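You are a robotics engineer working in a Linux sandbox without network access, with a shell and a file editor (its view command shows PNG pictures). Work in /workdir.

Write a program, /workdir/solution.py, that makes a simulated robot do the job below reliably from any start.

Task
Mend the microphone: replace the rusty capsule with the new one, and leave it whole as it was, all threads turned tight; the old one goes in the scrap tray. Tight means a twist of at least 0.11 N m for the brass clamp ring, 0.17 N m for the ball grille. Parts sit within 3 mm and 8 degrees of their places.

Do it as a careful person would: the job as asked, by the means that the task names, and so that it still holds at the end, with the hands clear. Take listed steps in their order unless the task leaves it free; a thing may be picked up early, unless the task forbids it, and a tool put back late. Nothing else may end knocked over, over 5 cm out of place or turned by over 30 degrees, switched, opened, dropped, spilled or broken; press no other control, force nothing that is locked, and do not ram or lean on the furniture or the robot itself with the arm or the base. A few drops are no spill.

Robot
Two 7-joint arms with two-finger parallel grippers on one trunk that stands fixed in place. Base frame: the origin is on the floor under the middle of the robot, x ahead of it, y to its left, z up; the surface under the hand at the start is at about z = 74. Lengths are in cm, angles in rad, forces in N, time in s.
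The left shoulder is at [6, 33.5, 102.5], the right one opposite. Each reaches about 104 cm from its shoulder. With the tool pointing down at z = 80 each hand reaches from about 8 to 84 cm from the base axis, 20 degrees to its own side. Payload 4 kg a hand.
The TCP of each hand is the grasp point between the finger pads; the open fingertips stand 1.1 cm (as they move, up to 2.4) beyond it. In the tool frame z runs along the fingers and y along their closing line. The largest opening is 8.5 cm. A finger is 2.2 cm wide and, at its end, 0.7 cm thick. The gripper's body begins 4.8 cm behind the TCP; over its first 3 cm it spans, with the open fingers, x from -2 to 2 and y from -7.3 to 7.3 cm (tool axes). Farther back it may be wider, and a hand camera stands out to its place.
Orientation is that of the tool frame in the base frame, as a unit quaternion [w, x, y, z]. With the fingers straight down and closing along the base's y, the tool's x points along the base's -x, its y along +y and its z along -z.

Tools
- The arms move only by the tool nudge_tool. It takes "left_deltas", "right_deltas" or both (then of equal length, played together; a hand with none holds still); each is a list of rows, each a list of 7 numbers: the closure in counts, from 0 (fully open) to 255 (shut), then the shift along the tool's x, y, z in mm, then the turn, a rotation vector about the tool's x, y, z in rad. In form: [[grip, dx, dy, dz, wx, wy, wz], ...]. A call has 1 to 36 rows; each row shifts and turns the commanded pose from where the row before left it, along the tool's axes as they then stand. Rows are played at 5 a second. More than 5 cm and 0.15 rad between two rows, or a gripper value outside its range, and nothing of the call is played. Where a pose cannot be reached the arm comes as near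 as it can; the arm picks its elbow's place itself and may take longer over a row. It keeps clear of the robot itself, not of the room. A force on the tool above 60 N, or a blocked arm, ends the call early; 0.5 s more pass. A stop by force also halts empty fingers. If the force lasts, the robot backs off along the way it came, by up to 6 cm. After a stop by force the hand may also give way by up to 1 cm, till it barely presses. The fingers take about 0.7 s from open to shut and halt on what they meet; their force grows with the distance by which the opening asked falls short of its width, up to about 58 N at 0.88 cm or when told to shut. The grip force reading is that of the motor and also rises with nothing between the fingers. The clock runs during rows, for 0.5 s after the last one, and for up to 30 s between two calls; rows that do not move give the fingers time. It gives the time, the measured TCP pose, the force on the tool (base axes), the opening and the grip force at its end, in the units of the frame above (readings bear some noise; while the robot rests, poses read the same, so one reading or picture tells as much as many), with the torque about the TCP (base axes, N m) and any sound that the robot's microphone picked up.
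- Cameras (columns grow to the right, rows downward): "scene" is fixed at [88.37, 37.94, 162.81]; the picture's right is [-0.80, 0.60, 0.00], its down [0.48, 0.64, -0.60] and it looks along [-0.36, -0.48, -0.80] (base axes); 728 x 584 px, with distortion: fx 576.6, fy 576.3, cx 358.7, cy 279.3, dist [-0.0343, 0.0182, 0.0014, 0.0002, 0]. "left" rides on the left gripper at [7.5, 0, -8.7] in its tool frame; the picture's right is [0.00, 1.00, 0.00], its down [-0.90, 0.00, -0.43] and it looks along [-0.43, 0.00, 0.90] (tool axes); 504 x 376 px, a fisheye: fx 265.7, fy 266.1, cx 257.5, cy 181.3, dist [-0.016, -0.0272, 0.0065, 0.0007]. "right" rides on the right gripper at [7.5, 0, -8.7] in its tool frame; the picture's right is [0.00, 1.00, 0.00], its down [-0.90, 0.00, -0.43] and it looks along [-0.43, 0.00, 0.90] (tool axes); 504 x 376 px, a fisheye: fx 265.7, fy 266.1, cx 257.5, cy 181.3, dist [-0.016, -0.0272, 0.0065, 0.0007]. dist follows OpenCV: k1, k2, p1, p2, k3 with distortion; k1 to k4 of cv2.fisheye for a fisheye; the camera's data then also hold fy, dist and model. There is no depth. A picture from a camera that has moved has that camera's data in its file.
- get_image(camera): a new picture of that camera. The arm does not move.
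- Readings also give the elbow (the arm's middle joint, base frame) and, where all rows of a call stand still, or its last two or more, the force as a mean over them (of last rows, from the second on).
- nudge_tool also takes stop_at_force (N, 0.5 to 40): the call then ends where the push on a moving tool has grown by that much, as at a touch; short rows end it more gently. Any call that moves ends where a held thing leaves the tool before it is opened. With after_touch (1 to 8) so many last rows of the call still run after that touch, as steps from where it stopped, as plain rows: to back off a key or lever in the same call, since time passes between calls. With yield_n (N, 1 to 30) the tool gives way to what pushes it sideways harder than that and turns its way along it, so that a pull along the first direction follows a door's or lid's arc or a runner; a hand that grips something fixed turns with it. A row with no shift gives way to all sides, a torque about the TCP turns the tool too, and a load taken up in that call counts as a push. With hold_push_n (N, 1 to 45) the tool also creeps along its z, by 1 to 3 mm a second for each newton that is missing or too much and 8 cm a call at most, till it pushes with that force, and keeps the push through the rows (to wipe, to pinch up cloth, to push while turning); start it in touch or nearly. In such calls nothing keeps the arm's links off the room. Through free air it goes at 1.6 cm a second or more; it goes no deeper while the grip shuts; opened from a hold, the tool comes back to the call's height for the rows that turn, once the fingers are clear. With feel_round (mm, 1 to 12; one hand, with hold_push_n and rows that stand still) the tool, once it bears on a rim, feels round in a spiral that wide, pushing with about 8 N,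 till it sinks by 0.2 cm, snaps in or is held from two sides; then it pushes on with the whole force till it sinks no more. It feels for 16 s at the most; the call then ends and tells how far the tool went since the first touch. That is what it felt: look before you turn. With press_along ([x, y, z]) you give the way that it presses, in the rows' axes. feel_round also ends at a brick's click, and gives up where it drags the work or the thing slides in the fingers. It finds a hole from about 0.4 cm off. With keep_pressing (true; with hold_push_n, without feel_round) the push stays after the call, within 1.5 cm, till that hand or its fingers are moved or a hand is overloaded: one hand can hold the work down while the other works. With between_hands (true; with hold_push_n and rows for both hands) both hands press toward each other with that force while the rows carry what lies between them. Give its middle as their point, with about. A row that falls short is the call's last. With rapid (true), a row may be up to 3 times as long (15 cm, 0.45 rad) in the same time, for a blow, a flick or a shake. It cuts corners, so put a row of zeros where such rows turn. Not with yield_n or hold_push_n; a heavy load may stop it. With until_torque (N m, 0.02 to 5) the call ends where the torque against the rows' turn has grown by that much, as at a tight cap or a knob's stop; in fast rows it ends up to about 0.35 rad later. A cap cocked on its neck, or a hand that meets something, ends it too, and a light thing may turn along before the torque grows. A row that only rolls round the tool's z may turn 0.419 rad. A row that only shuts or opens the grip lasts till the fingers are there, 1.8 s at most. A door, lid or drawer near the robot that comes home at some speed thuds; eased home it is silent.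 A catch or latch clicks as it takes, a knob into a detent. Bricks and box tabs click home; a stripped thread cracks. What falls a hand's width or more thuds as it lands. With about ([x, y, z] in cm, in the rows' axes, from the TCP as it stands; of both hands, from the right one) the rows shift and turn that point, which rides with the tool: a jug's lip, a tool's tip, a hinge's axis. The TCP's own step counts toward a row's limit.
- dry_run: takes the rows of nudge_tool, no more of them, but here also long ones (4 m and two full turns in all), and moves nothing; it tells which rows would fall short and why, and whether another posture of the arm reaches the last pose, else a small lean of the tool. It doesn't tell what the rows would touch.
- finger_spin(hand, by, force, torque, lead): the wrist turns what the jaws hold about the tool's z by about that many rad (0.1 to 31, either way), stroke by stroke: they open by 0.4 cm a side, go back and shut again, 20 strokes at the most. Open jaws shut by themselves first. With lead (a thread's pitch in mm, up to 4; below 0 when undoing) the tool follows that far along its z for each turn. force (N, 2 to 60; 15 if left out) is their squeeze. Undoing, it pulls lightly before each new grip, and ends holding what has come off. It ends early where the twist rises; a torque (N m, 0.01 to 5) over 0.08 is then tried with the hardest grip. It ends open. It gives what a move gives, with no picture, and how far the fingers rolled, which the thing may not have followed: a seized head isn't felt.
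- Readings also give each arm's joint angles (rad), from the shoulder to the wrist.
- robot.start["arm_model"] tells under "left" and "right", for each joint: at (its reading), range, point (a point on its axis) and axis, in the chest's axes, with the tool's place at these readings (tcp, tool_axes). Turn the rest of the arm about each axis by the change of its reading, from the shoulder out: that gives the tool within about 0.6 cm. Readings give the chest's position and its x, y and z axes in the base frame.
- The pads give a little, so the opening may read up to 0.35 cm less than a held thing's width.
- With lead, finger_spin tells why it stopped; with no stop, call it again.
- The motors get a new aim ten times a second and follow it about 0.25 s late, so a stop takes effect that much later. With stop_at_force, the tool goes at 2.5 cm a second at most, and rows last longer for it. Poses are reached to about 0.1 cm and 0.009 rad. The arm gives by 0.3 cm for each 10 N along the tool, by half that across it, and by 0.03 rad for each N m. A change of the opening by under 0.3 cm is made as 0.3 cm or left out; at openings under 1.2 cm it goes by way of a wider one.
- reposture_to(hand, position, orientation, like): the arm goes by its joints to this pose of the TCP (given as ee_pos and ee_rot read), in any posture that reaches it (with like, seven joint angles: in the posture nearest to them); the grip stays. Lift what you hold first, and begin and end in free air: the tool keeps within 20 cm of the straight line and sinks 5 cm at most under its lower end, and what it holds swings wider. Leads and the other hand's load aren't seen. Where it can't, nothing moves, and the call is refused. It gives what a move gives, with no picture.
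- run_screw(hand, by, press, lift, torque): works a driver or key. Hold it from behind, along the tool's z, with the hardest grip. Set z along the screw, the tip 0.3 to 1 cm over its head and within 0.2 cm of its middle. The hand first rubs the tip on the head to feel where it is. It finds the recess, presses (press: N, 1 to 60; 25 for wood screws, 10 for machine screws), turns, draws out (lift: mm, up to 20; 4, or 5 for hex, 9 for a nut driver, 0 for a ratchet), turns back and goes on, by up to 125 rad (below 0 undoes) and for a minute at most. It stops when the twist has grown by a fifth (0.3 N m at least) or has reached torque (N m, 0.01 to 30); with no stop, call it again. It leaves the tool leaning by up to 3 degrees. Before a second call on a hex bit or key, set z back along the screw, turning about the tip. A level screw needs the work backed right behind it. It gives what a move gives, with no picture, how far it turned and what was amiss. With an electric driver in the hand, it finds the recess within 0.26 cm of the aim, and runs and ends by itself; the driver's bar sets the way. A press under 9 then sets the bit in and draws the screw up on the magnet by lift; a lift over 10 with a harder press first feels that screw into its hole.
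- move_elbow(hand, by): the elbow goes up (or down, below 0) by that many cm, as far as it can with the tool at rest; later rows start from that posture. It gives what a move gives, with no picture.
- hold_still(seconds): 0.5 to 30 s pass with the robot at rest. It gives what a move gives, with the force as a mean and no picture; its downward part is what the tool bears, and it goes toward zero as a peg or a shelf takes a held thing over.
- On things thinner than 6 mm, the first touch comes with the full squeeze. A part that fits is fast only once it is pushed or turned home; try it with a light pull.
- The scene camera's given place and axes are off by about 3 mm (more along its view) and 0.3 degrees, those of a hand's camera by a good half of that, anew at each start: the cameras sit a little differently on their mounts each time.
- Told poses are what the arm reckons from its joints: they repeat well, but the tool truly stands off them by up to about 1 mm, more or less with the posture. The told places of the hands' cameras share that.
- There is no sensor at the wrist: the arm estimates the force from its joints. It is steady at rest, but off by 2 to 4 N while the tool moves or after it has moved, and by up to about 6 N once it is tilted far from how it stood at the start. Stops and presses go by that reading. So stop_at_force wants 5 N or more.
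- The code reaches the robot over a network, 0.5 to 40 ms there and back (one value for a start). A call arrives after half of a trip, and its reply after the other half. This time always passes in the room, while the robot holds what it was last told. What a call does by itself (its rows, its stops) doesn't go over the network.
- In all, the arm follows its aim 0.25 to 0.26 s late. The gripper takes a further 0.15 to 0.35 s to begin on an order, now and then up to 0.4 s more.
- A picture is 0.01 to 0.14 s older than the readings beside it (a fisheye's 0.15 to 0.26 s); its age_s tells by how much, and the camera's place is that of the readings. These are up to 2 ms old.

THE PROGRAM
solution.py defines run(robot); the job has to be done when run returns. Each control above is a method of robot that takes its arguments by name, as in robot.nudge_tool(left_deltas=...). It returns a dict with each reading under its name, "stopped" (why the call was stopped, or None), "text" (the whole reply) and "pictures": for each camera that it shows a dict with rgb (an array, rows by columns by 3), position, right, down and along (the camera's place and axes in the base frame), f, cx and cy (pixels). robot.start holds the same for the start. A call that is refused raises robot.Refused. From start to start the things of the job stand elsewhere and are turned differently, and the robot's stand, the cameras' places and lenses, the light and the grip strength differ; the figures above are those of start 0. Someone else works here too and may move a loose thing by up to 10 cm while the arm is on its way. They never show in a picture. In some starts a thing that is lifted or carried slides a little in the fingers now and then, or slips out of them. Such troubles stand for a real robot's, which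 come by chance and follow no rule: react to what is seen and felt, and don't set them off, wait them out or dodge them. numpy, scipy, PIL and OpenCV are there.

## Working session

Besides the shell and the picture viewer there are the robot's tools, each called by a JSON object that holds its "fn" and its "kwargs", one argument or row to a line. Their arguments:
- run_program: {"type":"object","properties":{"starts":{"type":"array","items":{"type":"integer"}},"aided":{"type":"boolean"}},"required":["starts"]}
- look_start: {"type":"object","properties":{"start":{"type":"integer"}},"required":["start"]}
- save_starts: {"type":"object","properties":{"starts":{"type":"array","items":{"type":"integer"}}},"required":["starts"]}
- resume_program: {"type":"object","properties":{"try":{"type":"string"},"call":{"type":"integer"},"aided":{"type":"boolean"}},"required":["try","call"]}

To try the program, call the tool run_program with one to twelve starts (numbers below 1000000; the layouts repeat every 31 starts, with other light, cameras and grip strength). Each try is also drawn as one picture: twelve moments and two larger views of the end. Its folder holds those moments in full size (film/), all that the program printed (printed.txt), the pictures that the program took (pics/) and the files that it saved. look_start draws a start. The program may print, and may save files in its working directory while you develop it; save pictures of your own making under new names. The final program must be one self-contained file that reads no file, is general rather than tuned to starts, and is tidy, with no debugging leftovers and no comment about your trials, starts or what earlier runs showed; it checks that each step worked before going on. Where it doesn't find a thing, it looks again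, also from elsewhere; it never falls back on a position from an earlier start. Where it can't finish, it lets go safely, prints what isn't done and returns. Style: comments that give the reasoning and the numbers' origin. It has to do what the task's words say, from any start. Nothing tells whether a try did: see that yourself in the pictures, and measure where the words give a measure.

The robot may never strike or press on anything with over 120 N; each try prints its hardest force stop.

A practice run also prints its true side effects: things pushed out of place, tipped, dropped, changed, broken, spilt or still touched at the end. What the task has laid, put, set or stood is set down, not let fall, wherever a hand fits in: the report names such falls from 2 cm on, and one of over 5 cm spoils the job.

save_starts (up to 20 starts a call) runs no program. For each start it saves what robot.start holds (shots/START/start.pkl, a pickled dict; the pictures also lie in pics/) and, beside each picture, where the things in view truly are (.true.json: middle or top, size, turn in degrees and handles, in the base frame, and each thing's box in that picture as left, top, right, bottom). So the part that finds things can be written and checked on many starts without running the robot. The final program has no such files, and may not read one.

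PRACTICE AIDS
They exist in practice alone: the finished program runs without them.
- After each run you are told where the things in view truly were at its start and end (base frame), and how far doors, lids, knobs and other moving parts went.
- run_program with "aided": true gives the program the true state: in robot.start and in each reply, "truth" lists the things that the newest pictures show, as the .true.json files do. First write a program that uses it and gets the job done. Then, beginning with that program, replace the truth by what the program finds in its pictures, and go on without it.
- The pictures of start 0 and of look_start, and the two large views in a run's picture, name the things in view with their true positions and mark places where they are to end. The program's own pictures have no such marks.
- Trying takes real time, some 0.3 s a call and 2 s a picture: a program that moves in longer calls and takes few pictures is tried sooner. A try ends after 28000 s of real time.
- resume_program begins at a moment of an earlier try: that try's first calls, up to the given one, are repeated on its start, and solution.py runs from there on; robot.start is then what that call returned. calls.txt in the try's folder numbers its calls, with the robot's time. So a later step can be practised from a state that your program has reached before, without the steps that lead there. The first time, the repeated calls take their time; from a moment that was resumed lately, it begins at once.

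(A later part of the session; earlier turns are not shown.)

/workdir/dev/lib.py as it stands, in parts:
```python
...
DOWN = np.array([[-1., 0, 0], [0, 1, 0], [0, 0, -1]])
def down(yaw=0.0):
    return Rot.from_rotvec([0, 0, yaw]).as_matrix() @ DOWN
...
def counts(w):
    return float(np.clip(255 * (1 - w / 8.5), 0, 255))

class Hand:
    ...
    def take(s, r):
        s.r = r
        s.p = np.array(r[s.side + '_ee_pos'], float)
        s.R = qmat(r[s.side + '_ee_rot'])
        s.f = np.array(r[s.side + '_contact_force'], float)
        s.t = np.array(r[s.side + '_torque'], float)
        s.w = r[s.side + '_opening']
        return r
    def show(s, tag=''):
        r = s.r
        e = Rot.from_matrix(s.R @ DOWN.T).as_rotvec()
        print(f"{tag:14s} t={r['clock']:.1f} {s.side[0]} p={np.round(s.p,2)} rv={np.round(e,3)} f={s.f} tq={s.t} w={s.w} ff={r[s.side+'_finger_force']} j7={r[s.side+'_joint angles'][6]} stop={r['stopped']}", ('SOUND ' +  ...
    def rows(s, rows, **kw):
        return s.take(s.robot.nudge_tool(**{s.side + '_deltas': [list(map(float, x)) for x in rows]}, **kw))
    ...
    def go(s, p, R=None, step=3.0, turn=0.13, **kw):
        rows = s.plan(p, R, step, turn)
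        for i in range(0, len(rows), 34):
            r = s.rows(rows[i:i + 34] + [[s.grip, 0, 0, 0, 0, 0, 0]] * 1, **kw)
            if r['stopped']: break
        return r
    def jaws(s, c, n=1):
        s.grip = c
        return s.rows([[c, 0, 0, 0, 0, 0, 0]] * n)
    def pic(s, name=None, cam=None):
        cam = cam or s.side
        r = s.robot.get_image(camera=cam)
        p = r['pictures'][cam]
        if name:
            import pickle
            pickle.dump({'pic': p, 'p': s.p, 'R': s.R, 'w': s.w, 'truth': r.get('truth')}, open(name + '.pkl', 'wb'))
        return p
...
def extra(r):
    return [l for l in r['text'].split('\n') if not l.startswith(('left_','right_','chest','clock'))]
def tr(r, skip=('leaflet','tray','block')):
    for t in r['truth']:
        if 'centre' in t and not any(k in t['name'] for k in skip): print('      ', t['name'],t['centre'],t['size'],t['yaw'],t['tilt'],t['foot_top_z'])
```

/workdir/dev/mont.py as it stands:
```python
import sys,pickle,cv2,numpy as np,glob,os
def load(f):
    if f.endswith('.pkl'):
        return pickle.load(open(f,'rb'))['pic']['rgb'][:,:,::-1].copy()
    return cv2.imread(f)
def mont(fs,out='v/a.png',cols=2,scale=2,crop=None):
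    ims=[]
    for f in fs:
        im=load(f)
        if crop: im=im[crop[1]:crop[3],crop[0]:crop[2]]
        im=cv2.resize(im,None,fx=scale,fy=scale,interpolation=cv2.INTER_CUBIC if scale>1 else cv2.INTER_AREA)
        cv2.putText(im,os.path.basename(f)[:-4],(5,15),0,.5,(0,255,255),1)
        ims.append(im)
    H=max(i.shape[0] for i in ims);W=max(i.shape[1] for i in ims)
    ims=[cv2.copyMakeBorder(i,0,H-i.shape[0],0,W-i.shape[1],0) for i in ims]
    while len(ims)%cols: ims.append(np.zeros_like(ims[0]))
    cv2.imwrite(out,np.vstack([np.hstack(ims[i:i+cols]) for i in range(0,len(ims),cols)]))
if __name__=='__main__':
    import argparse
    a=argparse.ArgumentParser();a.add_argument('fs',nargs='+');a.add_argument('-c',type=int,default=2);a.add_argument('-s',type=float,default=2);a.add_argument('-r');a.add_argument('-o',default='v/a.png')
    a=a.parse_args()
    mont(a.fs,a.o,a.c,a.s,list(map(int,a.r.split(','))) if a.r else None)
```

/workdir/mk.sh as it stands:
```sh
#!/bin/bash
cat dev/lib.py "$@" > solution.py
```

{"fn": "resume_program", "kwargs": {
  "try": "004_start0",
  "call": 13,
  "aided": true
}}

```text
start 0: the program ran to its end; ended at 296 s after 9 calls; force stops 0; side effects: mr handle is still touched; picture: runs/005_start0/film.png
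truly, at the start (base frame, cm): new capsule middle [55.9, -19.2, 76.7], turned 54.0 degrees; ball grille middle [59.0, -4.0, 89.7], turned 90.0 degrees; scrap tray top [57.3, 21.6, 74.4], turned 82.0 degrees; microphone leaflet middle [33.9, -12.4, 87.3], turned 89.0 degrees; microphone handle middle [59.0, -4.0, 82.0], turned 90.0 degrees; scrap tray middle [57.3, 21.6, 75.2], turned 82.0 degrees
truly, at the end (base frame, cm): new capsule middle [55.9, -19.2, 76.7], turned 54.0 degrees; ball grille middle [59.1, -3.8, 91.1], turned -133.0 degrees; microphone handle middle [59.1, -3.8, 83.1], turned -6.0 degrees; service stand middle [59.1, -3.8, 76.8], turned 91.0 degrees; capsule block middle [55.9, -19.2, 74.9], turned 54.0 degrees; microphone leaflet middle [33.9, -12.4, 87.3], turned 89.0 degrees; scrap tray middle [57.3, 21.6, 75.2], turned 82.0 degrees
spin           t=167.8 r p=[58.89 -4.04 90.77] rv=[ 0.011  0.011 -1.613] f=[-0.1  2.1 -1.8] tq=[-0.27 -0.06  0.11] w=7.48 ff=0.0 j7=0.923 stop=None 
['fingers rolled: -7.453', 'strokes: 7']
       new capsule [55.9, -19.2, 76.7] [2.4, 2.4, 3.6] 54.0 0 [74.9, 78.5]
       ball grille [59.0, -3.9, 90.0] [5.1, 5.1, 5.7] 86.0 1 [87.1, 92.9]
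       microphone handle [59.0, -3.9, 82.1] [3.8, 3.8, 12.8] -147.0 1 [75.6, 88.5]
       service stand [59.0, -4.0, 76.8] [12.0, 12.0, 5.6] 90.0 0 [74.0, 79.6]
spin           t=232.5 r p=[59.19 -3.76 91.23] rv=[ 0.008 -0.006  0.44 ] f=[-0.3  1.7  0.5] tq=[-0.29 -0.09  0.09] w=7.51 ff=0.1 j7=2.758 stop=None 
['fingers rolled: -5.236', 'strokes: 8']
       new capsule [55.9, -19.2, 76.7] [2.4, 2.4, 3.6] 54.0 0 [74.9, 78.5]
       ball grille [59.0, -3.9, 90.4] [5.1, 5.1, 5.7] 52.0 1 [87.5, 93.3]
       microphone handle [59.1, -3.9, 82.4] [3.8, 3.8, 12.8] 179.0 1 [76.0, 88.9]
       service stand [59.1, -3.9, 76.8] [12.0, 12.0, 5.6] 91.0 0 [74.0, 79.6]
spin           t=295.7 r p=[59.05 -3.75 91.93] rv=[-0.002 -0.004  0.364] f=[ 0.9 -0.8 -1.2] tq=[0.08 0.18 0.06] w=6.4 ff=0.0 j7=2.683 stop=None 
['fingers rolled: -9.442', 'strokes: 5']
       new capsule [55.9, -19.2, 76.7] [2.4, 2.4, 3.6] 54.0 0 [74.9, 78.5]
       ball grille [59.1, -3.8, 91.1] [5.1, 5.1, 5.7] -133.0 0 [88.2, 93.9]
       microphone handle [59.1, -3.8, 83.1] [3.8, 3.8, 12.8] -6.0 0 [76.7, 89.5]
       service stand [59.1, -3.8, 76.8] [12.0, 12.0, 5.6] 91.0 0 [74.0, 79.6]
```

```bash
cd /workdir; D=runs/005_start0; ls $D; python3 dev/mont.py runs/004_start0/l2.pkl $D/l0.pkl $D/l1.pkl $D/l2.pkl -s 1.6 -c 4 -r 130,0,400,376; cat $D/calls.txt | tail -12
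```

```text
calls.txt
film
film.png
l0.pkl
l1.pkl
l2.pkl
pics
printed.txt
solution.py
11 19.8 s nudge_tool
12 19.9 s get_image
13 85.2 s finger_spin
14 167.8 s finger_spin
15 167.8 s get_image
16 167.8 s get_image
17 232.5 s finger_spin
18 232.5 s get_image
19 232.5 s get_image
20 295.7 s finger_spin
21 295.7 s get_image
22 295.7 s get_image
```

View /workdir/v/a.png

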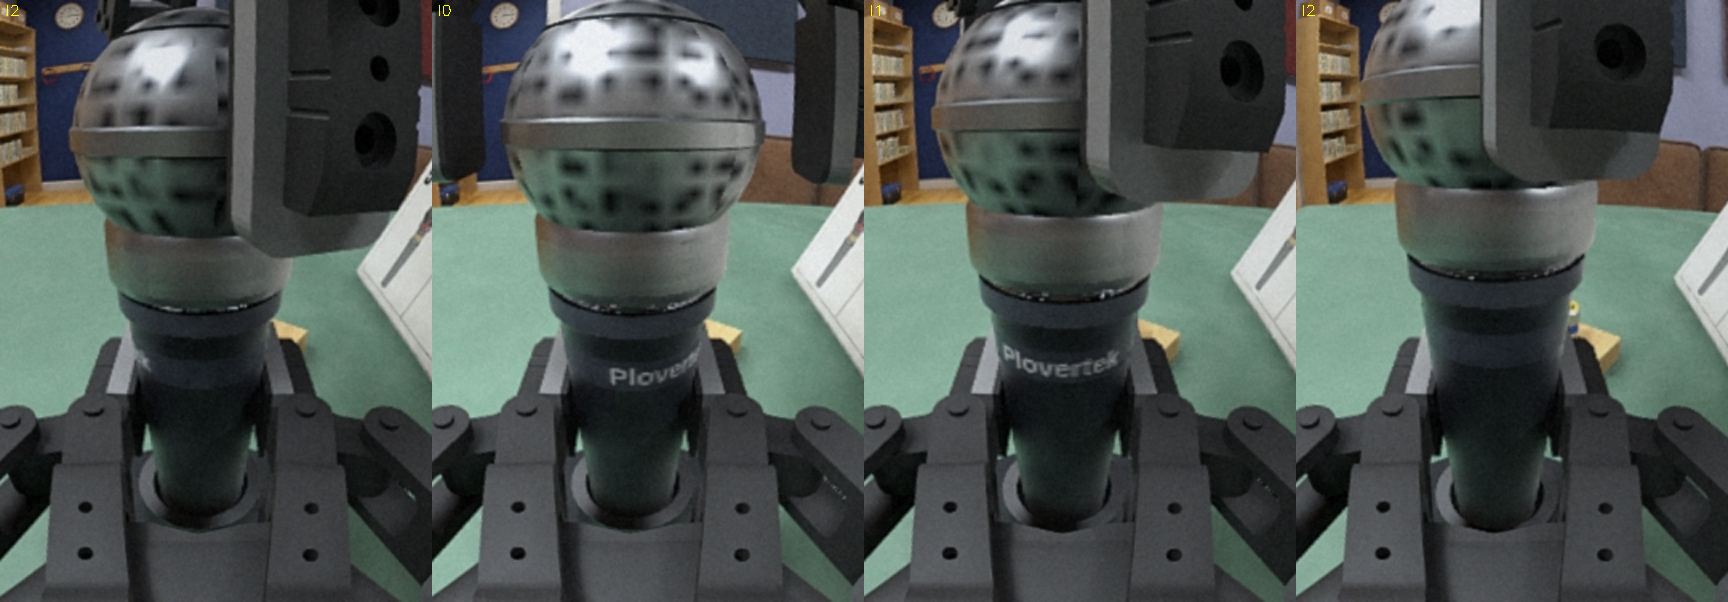

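```bash
cd /workdir && cat > dev/e3.py <<'EOF'
def run(robot):
    R = Hand(robot, 'right'); L = Hand(robot, 'left'); L.grip = 255
    L.show('start')
    L.take(robot.hold_still(seconds=0.5)); L.show('still')
    r = robot.finger_spin(hand='right', by=-1.0, force=20, lead=-1.0); R.take(r); R.show('spin'); print(extra(r)); 
    L.take(r); L.show(); tr(robot.get_image(camera='left'))
    L.jaws(255); L.show('regrip')
    for i in range(3):
        r = robot.finger_spin(hand='right', by=-6.0, force=20, lead=-1.0); R.take(r); R.show('spin'); print(extra(r)); L.take(r); L.show()
        L.pic('l%d' % i); tr(robot.get_image(camera='left'))
        if R.w < 5.5: break
EOF
./mk.sh dev/e3.py
```

```text
(no output)
```

{"fn": "resume_program", "kwargs": {
  "try": "004_start0",
  "call": 13,
  "aided": true
}}

```text
start 0: the program ran to its end; ended at 292 s after 13 calls; force stops 0; side effects: mr handle is still touched; picture: runs/006_start0/film.png
truly, at the start (base frame, cm): new capsule middle [55.9, -19.2, 76.7], turned 54.0 degrees; ball grille middle [59.0, -4.0, 89.7], turned 90.0 degrees; scrap tray top [57.3, 21.6, 74.4], turned 82.0 degrees; microphone leaflet middle [33.9, -12.4, 87.3], turned 89.0 degrees; microphone handle middle [59.0, -4.0, 82.0], turned 90.0 degrees; scrap tray middle [57.3, 21.6, 75.2], turned 82.0 degrees
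truly, at the end (base frame, cm): new capsule middle [55.9, -19.2, 76.7], turned 54.0 degrees; ball grille middle [59.2, -4.0, 90.7], turned -2.0 degrees; microphone handle middle [59.1, -4.0, 82.8], turned 84.0 degrees; service stand middle [59.0, -3.9, 76.8], turned 90.0 degrees; capsule block middle [55.9, -19.2, 74.9], turned 54.0 degrees; microphone leaflet middle [33.9, -12.4, 87.3], turned 89.0 degrees; scrap tray middle [57.3, 21.6, 75.2], turned 82.0 degrees
7 83.36] rv=[-1.209  1.209  1.209] f=[ 0.4 -1.6  2.5] tq=[0.44 0.4  0.01] w=3.17 ff=57.8 j7=2.206 stop=None 
       new capsule [55.9, -19.2, 76.7] [2.4, 2.4, 3.6] 54.0 0 [74.9, 78.5]
       ball grille [59.0, -4.0, 89.9] [5.1, 5.1, 5.7] 19.0 0 [87.0, 92.7]
       microphone handle [59.0, -4.0, 82.0] [3.8, 3.8, 12.8] 90.0 0 [75.6, 88.4]
       service stand [59.0, -4.0, 76.8] [12.0, 12.0, 5.6] 90.0 0 [74.0, 79.6]
regrip         t=101.4 l p=[58.98 -3.97 83.36] rv=[-1.209  1.209  1.209] f=[ 0.4 -1.6  2.6] tq=[0.44 0.39 0.02] w=3.17 ff=57.9 j7=2.206 stop=None 
spin           t=140.2 r p=[58.88 -4.05 90.6 ] rv=[0.008 0.004 0.028] f=[-0.1  0.9  0.5] tq=[0.07 0.06 0.14] w=7.48 ff=0.2 j7=2.395 stop=None 
['fingers rolled: -6.004', 'strokes: 3']
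               t=140.2 l p=[58.98 -4.   83.37] rv=[-1.209  1.209  1.209] f=[2.2 0.6 1.5] tq=[ 0.4   0.35 -0.3 ] w=3.17 ff=57.6 j7=2.204 stop=None 
       new capsule [55.9, -19.2, 76.7] [2.4, 2.4, 3.6] 54.0 0 [74.9, 78.5]
       ball grille [59.0, -4.1, 89.9] [5.1, 5.1, 5.7] 2.0 0 [87.1, 92.8]
       microphone handle [59.0, -4.0, 82.0] [3.8, 3.8, 12.8] 90.0 0 [75.6, 88.4]
       service stand [59.0, -4.0, 76.8] [12.0, 12.0, 5.6] 90.0 0 [74.0, 79.6]
spin           t=204.9 r p=[58.93 -4.01 91.13] rv=[-0.002  0.018 -1.506] f=[ 0.2 -0.2  0.6] tq=[-0.14 -0.04  0.09] w=7.51 ff=0.0 j7=1.012 stop=None 
['fingers rolled: -4.782', 'strokes: 6']
               t=204.9 l p=[59.02 -4.07 83.42] rv=[-1.224  1.2    1.224] f=[ 1.7 -1.1 -1. ] tq=[ 0.5   0.33 -0.27] w=3.17 ff=57.7 j7=2.217 stop=None 
       new capsule [55.9, -19.2, 76.7] [2.4, 2.4, 3.6] 54.0 0 [74.9, 78.5]
       ball grille [59.0, -4.0, 90.3] [5.1, 5.1, 5.7] -62.0 0 [87.4, 93.2]
       microphone handle [59.0, -3.9, 82.3] [3.8, 3.8, 12.8] 24.0 0 [75.9, 88.7]
       service stand [59.0, -4.0, 76.8] [12.0, 12.0, 5.6] 90.0 0 [74.0, 79.6]
spin           t=292.1 r p=[59.16 -3.96 91.85] rv=[-0.011  0.015 -1.506] f=[-0.8  2.7 -0.5] tq=[-0.31 -0.22  0.16] w=6.43 ff=0.1 j7=1.011 stop=None 
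['fingers rolled: -6.004', 'strokes: 10']
               t=292.1 l p=[59.15 -4.07 83.59] rv=[-1.244  1.186  1.244] f=[ 1.7  0.5 -2. ] tq=[ 0.32  0.32 -0.21] w=3.08 ff=57.7 j7=2.229 stop=None 
       new capsule [55.9, -19.2, 76.7] [2.4, 2.4, 3.6] 54.0 0 [74.9, 78.5]
       ball grille [59.2, -4.0, 90.7] [5.1, 5.1, 5.7] -2.0 1 [87.8, 93.7]
       microphone handle [59.1, -4.0, 82.8] [3.8, 3.8, 12.8] 84.0 1 [76.3, 89.2]
       service stand [59.0, -3.9, 76.8] [12.0, 12.0, 5.6] 90.0 0 [74.0, 79.6]
```

```bash
cd /workdir && cat >> dev/lib.py <<'EOF'
def brief(robot, R, L, tag='', pic=True, names=('grille','handle','ring','foam','rusty','new','cap')):
    r = R.r if R.r['clock'] >= L.r['clock'] else L.r
    R.take(r); L.take(r)
    e = Rot.from_matrix(R.R @ DOWN.T).as_euler('zyx')
    s = f"{tag} t={r['clock']:.0f} p={np.round(R.p,2)} yaw={e[0]:.2f} f={R.f} tz={R.t[2]} w={R.w} ff={r['right_finger_force']} |L f={L.f} tz={L.t[2]} {r['stopped'] or ''}"
    x = [l for l in extra(r) if 'allow a turn' not in l]
    if x: s += str(x)
    if pic:
        for t in robot.get_image(camera='left')['truth']:
            if 'centre' in t and any(k in t['name'] for k in names) and 'block' not in t['name'] and abs(t['centre'][1]-L.p[1]) < 5: s += f" [{t['name'].split()[-1] if 'capsule' not in t['name'] else t['name'][:3]} {t['centre']} y{t['yaw']:.0f} t{t['tilt']}]"
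    print(s)
EOF
cat > dev/e3.py <<'EOF'
def run(robot):
    R = Hand(robot, 'right'); L = Hand(robot, 'left'); L.grip = 255
    for s in range(4):
        R.jaws(counts(6.2))
        n = 11 if s == 0 else 13
        R.rows([[R.grip,0,0,0,0,0,0.41]]*n)
        R.jaws(counts(4.6)); brief(robot,R,L,'grip')
        for k in range(4):
            R.rows([[R.grip,0,0,-0.052,0,0,-13*0.41/16]]*4); brief(robot,R,L,'turn', pic=k%2)
        R.rows([[R.grip,0,0,-1,0,0,0]]*2); brief(robot,R,L,'pull')
        R.rows([[R.grip,0,0,1,0,0,0]]*2);
EOF
./mk.sh dev/e3.py
```

```text
(no output)
```

{"fn": "resume_program", "kwargs": {
  "try": "004_start0",
  "call": 11,
  "aided": true
}}

```text
start 0: the program ran to its end; ended at 82 s after 52 calls; force stops 0; side effects: mr handle is still touched; mr grille is still touched; picture: runs/007_start0/film.png
truly, at the start (base frame, cm): new capsule middle [55.9, -19.2, 76.7], turned 54.0 degrees; ball grille middle [59.0, -4.0, 89.7], turned 90.0 degrees; scrap tray top [57.3, 21.6, 74.4], turned 82.0 degrees; microphone leaflet middle [33.9, -12.4, 87.3], turned 89.0 degrees; microphone handle middle [59.0, -4.0, 82.0], turned 90.0 degrees; scrap tray middle [57.3, 21.6, 75.2], turned 82.0 degrees
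truly, at the end (base frame, cm): new capsule middle [55.9, -19.2, 76.7], turned 54.0 degrees; ball grille middle [59.0, -4.1, 90.1], turned -129.0 degrees; microphone handle middle [59.0, -4.0, 82.0], turned 91.0 degrees; service stand middle [59.0, -4.0, 76.8], turned 90.0 degrees; capsule block middle [55.9, -19.2, 74.9], turned 54.0 degrees; microphone leaflet middle [33.9, -12.4, 87.3], turned 89.0 degrees; scrap tray middle [57.3, 21.6, 75.2], turned 82.0 degrees
08  [grille [59.0, -4.1, 89.8] y-171 t0] [handle [59.0, -4.1, 82.0] y90 t0]
turn t=47 p=[59.   -4.06 90.3 ] yaw=-1.01 f=[-2.1  3.4  0.8] tz=-0.03 w=5.24 ff=29.1 |L f=[ 1.5 -4.   2.6] tz=0.1 
turn t=49 p=[58.95 -4.05 90.32] yaw=0.33 f=[-1.9  3.6  0.2] tz=0.01 w=5.24 ff=28.9 |L f=[ 2.6 -2.8  2.4] tz=-0.14  [grille [59.1, -4.1, 89.9] y-18 t0] [handle [59.0, -4.0, 82.0] y90 t0]
pull t=50 p=[58.93 -4.05 90.33] yaw=0.32 f=[-2.5  4.3 -3.7] tz=0.05 w=5.24 ff=28.9 |L f=[ 3.  -3.1  2.4] tz=-0.21  [grille [59.0, -4.1, 89.9] y-18 t0] [handle [59.0, -4.0, 82.0] y90 t0]
grip t=58 p=[58.94 -4.09 90.39] yaw=1.27 f=[0.  3.1 0.9] tz=-0.13 w=5.12 ff=24.5 |L f=[ 1.6 -2.   1.4] tz=-0.1  [grille [59.0, -4.0, 89.9] y-18 t0] [handle [59.0, -4.0, 82.0] y90 t0]
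turn t=59 p=[59.02 -4.06 90.39] yaw=2.61 f=[-0.7  2.3  2.5] tz=0.01 w=5.12 ff=24.2 |L f=[ 0.1 -0.4  0.7] tz=0.06 
turn t=61 p=[59.   -4.01 90.43] yaw=-2.34 f=[ 2.2  1.9 -0.1] tz=-0.1 w=5.12 ff=25.0 |L f=[-1.2 -1.7  1. ] tz=0.2  [grille [59.0, -4.1, 89.9] y135 t0] [handle [59.0, -4.1, 82.0] y90 t0]
turn t=63 p=[58.96 -4.02 90.46] yaw=-1.01 f=[-0.9  3.9  0.5] tz=-0.02 w=5.12 ff=24.3 |L f=[ 2.8 -3.2  1.2] tz=-0.12 
turn t=65 p=[58.96 -4.09 90.52] yaw=0.33 f=[-1.5  1.3 -0.2] tz=0.02 w=5.12 ff=25.1 |L f=[ 3.  -3.1  1.7] tz=-0.28  [grille [59.1, -4.1, 90.0] y-72 t0] [handle [59.0, -4.0, 82.0] y90 t1]
pull t=66 p=[58.98 -4.17 90.71] yaw=0.32 f=[1.2 0.3 0.6] tz=0.03 w=5.12 ff=24.9 |L f=[ 2.6 -1.9  1.1] tz=-0.28  [grille [59.1, -4.2, 90.2] y-72 t0] [handle [59.0, -4.0, 82.0] y90 t0]
grip t=74 p=[59.01 -4.11 90.53] yaw=1.27 f=[-1.1  1.1  0.9] tz=-0.14 w=5.21 ff=28.5 |L f=[ 2.6 -1.4  1.1] tz=-0.19  [grille [59.1, -4.1, 89.9] y-72 t0] [handle [59.0, -4.0, 82.0] y91 t0]
turn t=75 p=[59.04 -4.08 90.54] yaw=2.61 f=[0.9 2.3 0.4] tz=0.12 w=5.21 ff=27.5 |L f=[ 2.4 -1.1  2. ] tz=-0.19 
turn t=77 p=[58.98 -4.1  90.59] yaw=-2.34 f=[-1.6  2.4  0.7] tz=0.08 w=5.16 ff=26.9 |L f=[ 1.9 -1.9  2.2] tz=-0.12  [grille [59.0, -4.2, 90.0] y79 t1] [handle [59.0, -4.0, 82.0] y91 t1]
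turn t=78 p=[59.01 -4.15 90.64] yaw=-1.01 f=[-0.5  1.3 -0.8] tz=0.03 w=5.16 ff=26.2 |L f=[ 1.3 -0.8  1.9] tz=-0.15 
turn t=80 p=[59.   -4.09 90.63] yaw=0.33 f=[1.  0.8 2.2] tz=0.16 w=5.16 ff=25.1 |L f=[ 1.  -1.4  1.7] tz=-0.15  [grille [59.0, -4.1, 90.0] y-129 t2] [handle [59.0, -4.0, 82.0] y91 t0]
pull t=81 p=[58.98 -4.08 90.86] yaw=0.33 f=[0.4 1.3 0.7] tz=0.12 w=5.16 ff=25.4 |L f=[ 1.1 -1.2  2. ] tz=-0.15  [grille [59.0, -4.1, 90.3] y-129 t1] [handle [59.0, -4.0, 82.0] y91 t0]
```

```bash
cd /workdir && tail -2 runs/007_start0/calls.txt; cat > dev/e3.py <<'EOF'
def run(robot):
    R = Hand(robot, 'right'); L = Hand(robot, 'left'); L.grip = 255
    R.grip = counts(4.6)
    for i in range(6):
        R.rows([[R.grip,0,0,-2.5,0,0,0]]*3); brief(robot,R,L,'lift', pic=False)
        if i in (0,2): L.pic('l%d'%i)
    R.go(R.p + [0, 0, 2], step=1); R.show('lift')
    L.pic('la'); R.pic('ra'); tr(robot.get_image(camera='left'))
    R.go([70, -14, 97], down()); R.show('over')
    R.go([70, -14, 79], down()); R.show('over'); L.pic('lb'); tr(robot.get_image(camera='left'))
    R.go([70, -14, 76], down(), step=0.2, stop_at_force=5); R.show('down'); print(extra(R.r))
    R.jaws(0); R.go([70, -14, 85]); R.pic('rb'); R.go([70, -14, 97]);R.go([59, -4, 95]); R.pic('rc'); tr(robot.get_image(camera='right'))
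EOF
./mk.sh dev/e3.py
```

```text
62 81.3 s get_image
63 82.2 s nudge_tool
```

{"fn": "resume_program", "kwargs": {
  "try": "007_start0",
  "call": 62,
  "aided": true
}}

```text
start 0: the program ran to its end; ended at 102 s after 24 calls; force stops 0; side effects: mr handle is still touched; picture: runs/008_start0/film.png
truly, at the start (base frame, cm): new capsule middle [55.9, -19.2, 76.7], turned 54.0 degrees; ball grille middle [59.0, -4.0, 89.7], turned 90.0 degrees; scrap tray top [57.3, 21.6, 74.4], turned 82.0 degrees; microphone leaflet middle [33.9, -12.4, 87.3], turned 89.0 degrees; microphone handle middle [59.0, -4.0, 82.0], turned 90.0 degrees; scrap tray middle [57.3, 21.6, 75.2], turned 82.0 degrees
truly, at the end (base frame, cm): black pop filter middle [59.1, -4.1, 90.4], turned 100.0 degrees; new capsule middle [55.9, -19.2, 76.7], turned 54.0 degrees; brass clamp ring middle [59.0, -4.0, 88.3], turned 91.0 degrees; ball grille middle [70.1, -14.1, 76.9], turned -148.0 degrees; microphone handle middle [59.0, -4.0, 82.0], turned 91.0 degrees; service stand middle [59.0, -4.0, 76.8], turned 90.0 degrees; capsule block middle [55.9, -19.2, 74.9], turned 54.0 degrees; microphone leaflet middle [33.9, -12.4, 87.3], turned 89.0 degrees; scrap tray middle [57.3, 21.6, 75.2], turned 82.0 degrees
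96 -4.08 95.35] yaw=0.33 f=[-1.   0.7 -2. ] tz=0.03 w=5.16 ff=25.5 |L f=[ 1.3 -0.9  1.8] tz=-0.15 
lift           t=89.1 r p=[58.98 -4.11 97.38] rv=[0.004 0.002 0.325] f=[ 0.9  1.5 -1.1] tq=[-0.24  0.09 -0.02] w=5.16 ff=25.5 j7=2.442 stop=None 
       black pop filter [59.1, -4.1, 90.4] [3.2, 3.2, 2.7] 100.0 0 [89.0, 91.8]
       new capsule [55.9, -19.2, 76.7] [2.4, 2.4, 3.6] 54.0 0 [74.9, 78.5]
       brass clamp ring [59.0, -4.0, 88.3] [3.1, 3.1, 1.4] 91.0 0 [87.6, 89.0]
       ball grille [59.0, -4.1, 96.8] [5.1, 5.1, 5.7] -129.0 1 [93.8, 99.7]
       microphone handle [59.0, -4.0, 82.0] [3.8, 3.8, 12.8] 91.0 0 [75.6, 88.4]
       service stand [59.0, -4.0, 76.8] [12.0, 12.0, 5.6] 90.0 0 [74.0, 79.6]
over           t=90.8 r p=[ 69.98 -14.02  97.03] rv=[-0.004  0.    -0.002] f=[-0.9  0.3  0.3] tq=[ 0.03 -0.25 -0.05] w=5.16 ff=25.4 j7=2.587 stop=None 
over           t=92.9 r p=[ 70.04 -14.04  78.94] rv=[-0.002  0.002 -0.002] f=[ 0.6 -0.5  0.9] tq=[ 0.1  -0.03  0.11] w=5.16 ff=25.2 j7=2.395 stop=None 
       black pop filter [59.1, -4.1, 90.4] [3.2, 3.2, 2.7] 100.0 0 [89.0, 91.8]
       new capsule [55.9, -19.2, 76.7] [2.4, 2.4, 3.6] 54.0 0 [74.9, 78.5]
       brass clamp ring [59.0, -4.0, 88.3] [3.1, 3.1, 1.4] 91.0 0 [87.6, 89.0]
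       ball grille [70.1, -14.1, 78.4] [5.1, 5.1, 5.7] -148.0 1 [75.4, 81.3]
       microphone handle [59.0, -4.0, 82.0] [3.8, 3.8, 12.8] 91.0 0 [75.6, 88.4]
       service stand [59.0, -4.0, 76.8] [12.0, 12.0, 5.6] 90.0 0 [74.0, 79.6]
down           t=95.6 r p=[ 70.01 -14.03  77.47] rv=[-0.002  0.    -0.002] f=[1.  2.9 1.9] tq=[-0.46  0.14  0.08] w=5.16 ff=25.7 j7=2.388 stop=stopped in row 10 (right hand): the force on the tool changed by as much as was asked; the commanded pose now lies on the row's line, as far along as the tool got 
["right joints allow a turn about the tool's z of: [6.109, -0.698]", "stopped in row 10 (right hand): the force on the tool changed by as much as was asked; the commanded pose now lies on the row's line, as far along as the tool got"]
       black pop filter [59.1, -4.1, 90.4] [3.2, 3.2, 2.7] 100.0 0 [89.0, 91.8]
       new capsule [55.9, -19.2, 76.7] [2.4, 2.4, 3.6] 54.0 0 [74.9, 78.5]
       brass clamp ring [59.0, -4.0, 88.3] [3.1, 3.1, 1.4] 91.0 0 [87.6, 89.0]
       ball grille [70.1, -14.1, 76.9] [5.1, 5.1, 5.7] -148.0 0 [74.0, 79.7]
       microphone handle [59.0, -4.0, 82.0] [3.8, 3.8, 12.8] 91.0 0 [75.6, 88.4]
       service stand [59.0, -4.0, 76.8] [12.0, 12.0, 5.6] 90.0 0 [74.0, 79.6]
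```

```bash
cd /workdir && D=$(ls -d runs/*|tail -1); python3 dev/mont.py $D/l0.pkl $D/l2.pkl $D/la.pkl $D/ra.pkl $D/rb.pkl $D/rc.pkl -s 1.25 -c 3; tail -1 $D/calls.txt
```

```text
86 101.6 s get_image
```

View /workdir/v/a.png

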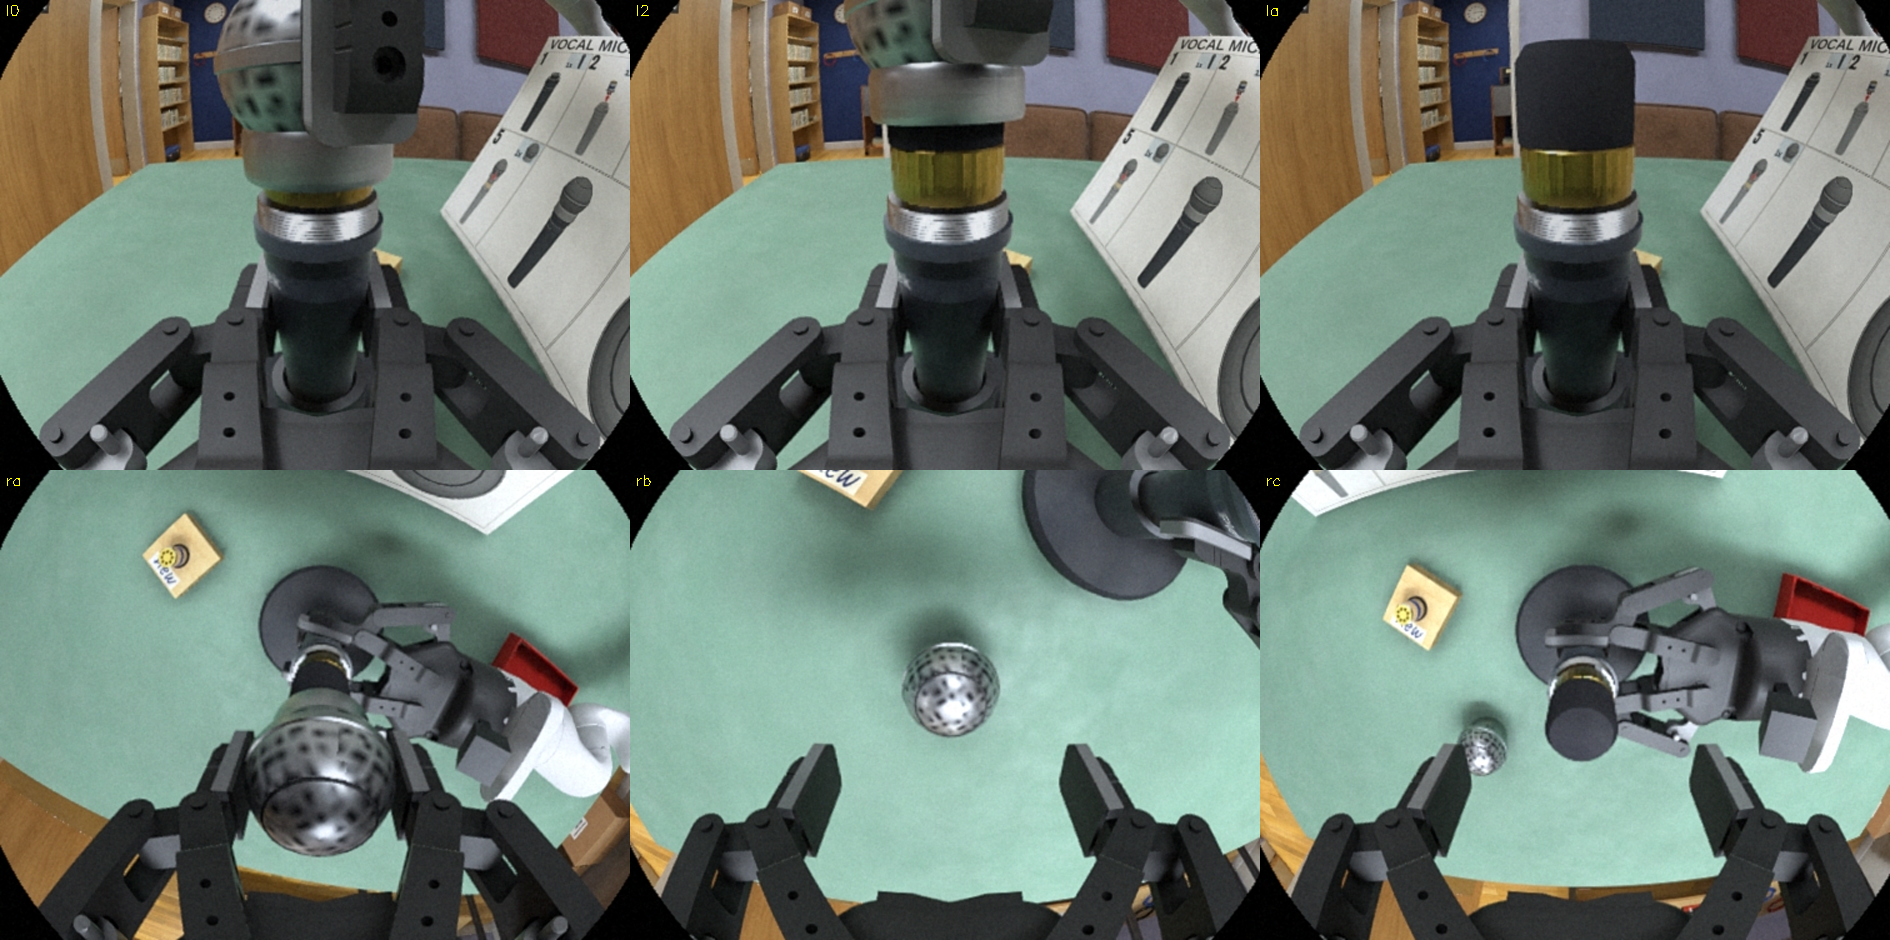

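```bash
cd /workdir && cat > dev/e3.py <<'EOF'
def run(robot):
    R = Hand(robot, 'right'); L = Hand(robot, 'left'); L.grip = 255
    R.jaws(counts(5)); R.go([59.05,-4.05,91.8], down(0)); 
    for w in (3.6, 3.2, 2.9, 2.6):
        R.jaws(counts(w)); brief(robot,R,L,'grip %.1f'%w, pic=False)
    L.pic('l0')
    for i in range(6):
        R.rows([[R.grip,0,0,-1,0,0,0]]*3); brief(robot,R,L,'lift', pic=i%2, names=('filter','handle'))
    R.go([59.05,-4.05,97]); L.pic('l1'); R.pic('r1'); tr(robot.get_image(camera='left'), ('leaf','tray','block','new','grille','stand'))
    R.go([69, -24, 97], down()); 
    R.go([69, -24, 78], down()); 
    R.go([69, -24, 75], down(), step=0.2, stop_at_force=5); R.show('down')
    R.jaws(counts(5)); R.go([69, -24, 82]); R.pic('r2'); R.go([69, -24, 97]);R.go([59.05, -4.05, 95]); R.pic('r3'); 
    R.go([59.05,-4.05,90.2]); R.jaws(counts(3.4)); L.pic('l2')
    for s in range(4):
        R.jaws(counts(4.2))
        n = 12 if s == 0 else 13
        R.rows([[R.grip,0,0,0,0,0,0.41]]*n)
        R.jaws(counts(2.5)); brief(robot,R,L,'grip', pic=False)
        for k in range(2):
            R.rows([[R.grip,0,0,-0.04,0,0,-13*0.41/16]]*8); brief(robot,R,L,'turn', pic=k%2, names=('ring',))
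        R.rows([[R.grip,0,0,-1,0,0,0]]*2); brief(robot,R,L,'pull', names=('ring',))
        if R.f[2] > -1.5 and s >= 1:
            R.rows([[R.grip,0,0,-1,0,0,0]]*2); brief(robot,R,L,'pull2', names=('ring',))
            if R.f[2] > -3: break
            R.rows([[R.grip,0,0,1,0,0,0]]*2);
        R.rows([[R.grip,0,0,1,0,0,0]]*2);
EOF
./mk.sh dev/e3.py
```

```text
(no output)
```

{"fn": "resume_program", "kwargs": {
  "try": "008_start0",
  "call": 86,
  "aided": true
}}

```text
start 0: the program ran to its end; ended at 177 s after 63 calls; force stops 0; side effects: mr handle is still touched; mr ring is still touched; picture: runs/009_start0/film.png
truly, at the start (base frame, cm): new capsule middle [55.9, -19.2, 76.7], turned 54.0 degrees; ball grille middle [59.0, -4.0, 89.7], turned 90.0 degrees; scrap tray top [57.3, 21.6, 74.4], turned 82.0 degrees; microphone leaflet middle [33.9, -12.4, 87.3], turned 89.0 degrees; microphone handle middle [59.0, -4.0, 82.0], turned 90.0 degrees; scrap tray middle [57.3, 21.6, 75.2], turned 82.0 degrees
truly, at the end (base frame, cm): black pop filter middle [68.9, -24.0, 75.4], turned 100.0 degrees; new capsule middle [55.9, -19.2, 76.7], turned 54.0 degrees; brass clamp ring middle [59.1, -4.1, 88.8], turned -95.0 degrees; ball grille middle [70.1, -14.1, 76.9], turned -148.0 degrees; rusty capsule middle [59.0, -4.0, 89.3], turned 91.0 degrees; microphone handle middle [59.0, -4.0, 82.0], turned 91.0 degrees; service stand middle [59.0, -4.0, 76.8], turned 90.0 degrees; capsule block middle [55.9, -19.2, 74.9], turned 54.0 degrees; microphone leaflet middle [33.9, -12.4, 87.3], turned 89.0 degrees; scrap tray middle [57.3, 21.6, 75.2], turned 82.0 degrees
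er [59.1, -4.1, 95.6] [3.2, 3.2, 2.7] 100.0 0 [94.2, 96.9]
       brass clamp ring [59.0, -4.0, 88.3] [3.1, 3.1, 1.4] 91.0 0 [87.6, 89.0]
       rusty capsule [59.0, -4.0, 89.3] [2.4, 2.4, 3.6] 91.0 0 [87.5, 91.1]
       microphone handle [59.0, -4.0, 82.0] [3.8, 3.8, 12.8] 91.0 0 [75.6, 88.4]
down           t=123.3 r p=[ 68.99 -23.98  76.74] rv=[0.    0.002 0.002] f=[-0.6  1.9  2.3] tq=[-0.21 -0.07  0.15] w=3.17 ff=31.7 j7=2.426 stop=stopped in row 11 (right hand): the force on the tool changed by as much as was asked; the commanded pose now lies on the row's line, as far along as the tool got 
grip t=138 p=[59.01 -4.03 90.22] yaw=1.37 f=[-2.2  2.2 -0.1] tz=-0.05 w=3.17 ff=33.9 |L f=[ 2.5 -1.4  1.9] tz=-0.17 
turn t=141 p=[59.05 -4.02 90.25] yaw=-2.25 f=[-0.3  3.9  0. ] tz=0.05 w=3.04 ff=30.0 |L f=[ 3.  -3.2  2.2] tz=-0.32 
turn t=144 p=[59.   -4.06 90.31] yaw=0.42 f=[-4.1  2.6  3.7] tz=0.05 w=3.04 ff=29.9 |L f=[ 4.3 -2.   2.6] tz=-0.2  [ring [59.1, -4.1, 88.4] y24 t1]
pull t=145 p=[58.96 -4.06 90.3 ] yaw=0.42 f=[-3.   2.4 -0.5] tz=0.04 w=3.04 ff=29.8 |L f=[ 3.6 -1.6  2.8] tz=-0.23  [ring [59.1, -4.1, 88.4] y24 t0]
grip t=153 p=[59.   -3.95 90.23] yaw=1.37 f=[-1.9 -0.6  0.9] tz=-0.05 w=3.12 ff=30.0 |L f=[ 3.4 -1.2  2. ] tz=-0.27 
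turn t=156 p=[59.05 -4.   90.28] yaw=-2.25 f=[-1.6  0.7  1.6] tz=0.15 w=3.08 ff=28.5 |L f=[ 3.4 -1.8  1.8] tz=-0.19 
turn t=159 p=[59.   -4.03 90.33] yaw=0.42 f=[-4.1  2.1  4.1] tz=0.1 w=3.08 ff=28.7 |L f=[ 5.2 -2.2  0.9] tz=-0.25  [ring [59.1, -4.1, 88.5] y-35 t0]
pull t=160 p=[58.95 -4.05 90.31] yaw=0.42 f=[-2.8  1.4  0.1] tz=0.14 w=3.08 ff=29.1 |L f=[ 4.3 -1.8  0.8] tz=-0.28  [ring [59.0, -4.1, 88.5] y-35 t0]
pull2 t=160 p=[58.98 -4.05 90.44] yaw=0.42 f=[-1.4  1.7 -3.8] tz=0.15 w=3.08 ff=29.2 |L f=[ 3.6 -2.   3.5] tz=-0.36  [ring [59.0, -4.1, 88.6] y-35 t0]
grip t=170 p=[59.01 -3.99 90.23] yaw=1.37 f=[-0.5  1.5  1.9] tz=0.03 w=3.12 ff=31.6 |L f=[ 2.5 -1.3  1.2] tz=-0.15 
turn t=172 p=[59.05 -4.   90.26] yaw=-2.25 f=[-0.5  1.2 -0.9] tz=0.14 w=3.08 ff=28.6 |L f=[ 1.3 -1.3  2.3] tz=-0.03 
turn t=175 p=[58.96 -4.07 90.29] yaw=0.42 f=[-0.5  4.1  2.7] tz=0.07 w=3.08 ff=28.9 |L f=[ 2.2 -2.3  2.9] tz=-0.23  [ring [59.1, -4.1, 88.5] y-94 t0]
pull t=176 p=[58.98 -4.06 90.32] yaw=0.42 f=[-0.9  1.8 -0.9] tz=0.1 w=3.08 ff=28.6 |L f=[ 2.3 -1.7  3.1] tz=-0.18  [ring [59.1, -4.1, 88.6] y-95 t0]
pull2 t=177 p=[58.98 -4.06 90.58] yaw=0.42 f=[-1.2  2.1 -0.9] tz=0.03 w=3.08 ff=29.3 |L f=[ 1.8 -1.4  2.9] tz=-0.2  [ring [59.1, -4.1, 88.8] y-95 t0]
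```

```bash
cd /workdir && D=$(ls -d runs/*|tail -1); head -20 $D/printed.txt; python3 dev/mont.py $D/l0.pkl $D/l1.pkl $D/l2.pkl $D/r1.pkl $D/r2.pkl $D/r3.pkl -s 1.8 -c 3 -r 130,0,390,300; tail -1 $D/calls.txt
```

```text
grip 3.6 t=105 p=[59.02 -3.99 91.72] yaw=0.01 f=[-0.9 -0.3  0.2] tz=0.0 w=3.64 ff=0.1 |L f=[ 0.7 -1.1  1.6] tz=-0.05 
grip 3.2 t=106 p=[59.02 -3.98 91.72] yaw=0.01 f=[-0.8 -0.2  0.1] tz=0.0 w=3.24 ff=0.0 |L f=[ 0.7 -1.1  1.6] tz=-0.05 
grip 2.9 t=107 p=[59.02 -3.98 91.72] yaw=0.01 f=[-0.7 -0.3  0.2] tz=0.0 w=3.17 ff=11.1 |L f=[ 0.7 -1.1  1.6] tz=-0.05 
grip 2.6 t=108 p=[59.02 -3.98 91.72] yaw=0.01 f=[-0.8 -0.2  0.2] tz=0.0 w=3.17 ff=32.1 |L f=[ 0.7 -1.1  1.6] tz=-0.05 
lift t=109 p=[59.02 -3.98 92.1 ] yaw=0.01 f=[ 0.9 -0.3 -0.5] tz=-0.06 w=3.17 ff=32.0 |L f=[ 0.7 -1.1  1.6] tz=-0.06 
lift t=110 p=[59.02 -3.98 92.33] yaw=0.01 f=[1.1 1.  0.8] tz=0.0 w=3.17 ff=31.5 |L f=[ 0.7 -1.1  1.6] tz=-0.06  [filter [59.0, -4.0, 91.0] y100 t0] [handle [59.0, -4.0, 82.0] y91 t0]
lift t=112 p=[59.08 -4.03 92.72] yaw=0.01 f=[-0.7  2.  -0.1] tz=0.02 w=3.17 ff=31.7 |L f=[ 0.8 -0.9  1.5] tz=-0.03 
lift t=113 p=[59.06 -4.04 92.95] yaw=0.01 f=[ 0.4  0.5 -0.9] tz=0.03 w=3.17 ff=31.9 |L f=[ 0.8 -0.9  1.6] tz=-0.04  [filter [59.1, -4.1, 91.6] y100 t0] [handle [59.0, -4.0, 82.0] y91 t0]
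lift t=114 p=[59.05 -4.05 93.29] yaw=0.01 f=[0.1 2.1 0.2] tz=0.07 w=3.17 ff=31.7 |L f=[ 0.8 -0.9  1.6] tz=-0.04 
lift t=115 p=[59.05 -4.01 93.62] yaw=0.01 f=[ 0.2  0.9 -0.8] tz=0.05 w=3.17 ff=31.7 |L f=[ 0.7 -0.9  1.5] tz=-0.03  [filter [59.1, -4.1, 92.3] y100 t0] [handle [59.0, -4.0, 82.0] y91 t0]
       black pop filter [59.1, -4.1, 95.6] [3.2, 3.2, 2.7] 100.0 0 [94.2, 96.9]
       brass clamp ring [59.0, -4.0, 88.3] [3.1, 3.1, 1.4] 91.0 0 [87.6, 89.0]
       rusty capsule [59.0, -4.0, 89.3] [2.4, 2.4, 3.6] 91.0 0 [87.5, 91.1]
       microphone handle [59.0, -4.0, 82.0] [3.8, 3.8, 12.8] 91.0 0 [75.6, 88.4]
down           t=123.3 r p=[ 68.99 -23.98  76.74] rv=[0.    0.002 0.002] f=[-0.6  1.9  2.3] tq=[-0.21 -0.07  0.15] w=3.17 ff=31.7 j7=2.426 stop=stopped in row 11 (right hand): the force on the tool changed by as much as was asked; the commanded pose now lies on the row's line, as far along as the tool got 
grip t=138 p=[59.01 -4.03 90.22] yaw=1.37 f=[-2.2  2.2 -0.1] tz=-0.05 w=3.17 ff=33.9 |L f=[ 2.5 -1.4  1.9] tz=-0.17 
turn t=141 p=[59.05 -4.02 90.25] yaw=-2.25 f=[-0.3  3.9  0. ] tz=0.05 w=3.04 ff=30.0 |L f=[ 3.  -3.2  2.2] tz=-0.32 
turn t=144 p=[59.   -4.06 90.31] yaw=0.42 f=[-4.1  2.6  3.7] tz=0.05 w=3.04 ff=29.9 |L f=[ 4.3 -2.   2.6] tz=-0.2  [ring [59.1, -4.1, 88.4] y24 t1]
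pull t=145 p=[58.96 -4.06 90.3 ] yaw=0.42 f=[-3.   2.4 -0.5] tz=0.04 w=3.04 ff=29.8 |L f=[ 3.6 -1.6  2.8] tz=-0.23  [ring [59.1, -4.1, 88.4] y24 t0]
grip t=153 p=[59.   -3.95 90.23] yaw=1.37 f=[-1.9 -0.6  0.9] tz=-0.05 w=3.12 ff=30.0 |L f=[ 3.4 -1.2  2. ] tz=-0.27 
149 177.2 s get_image
```

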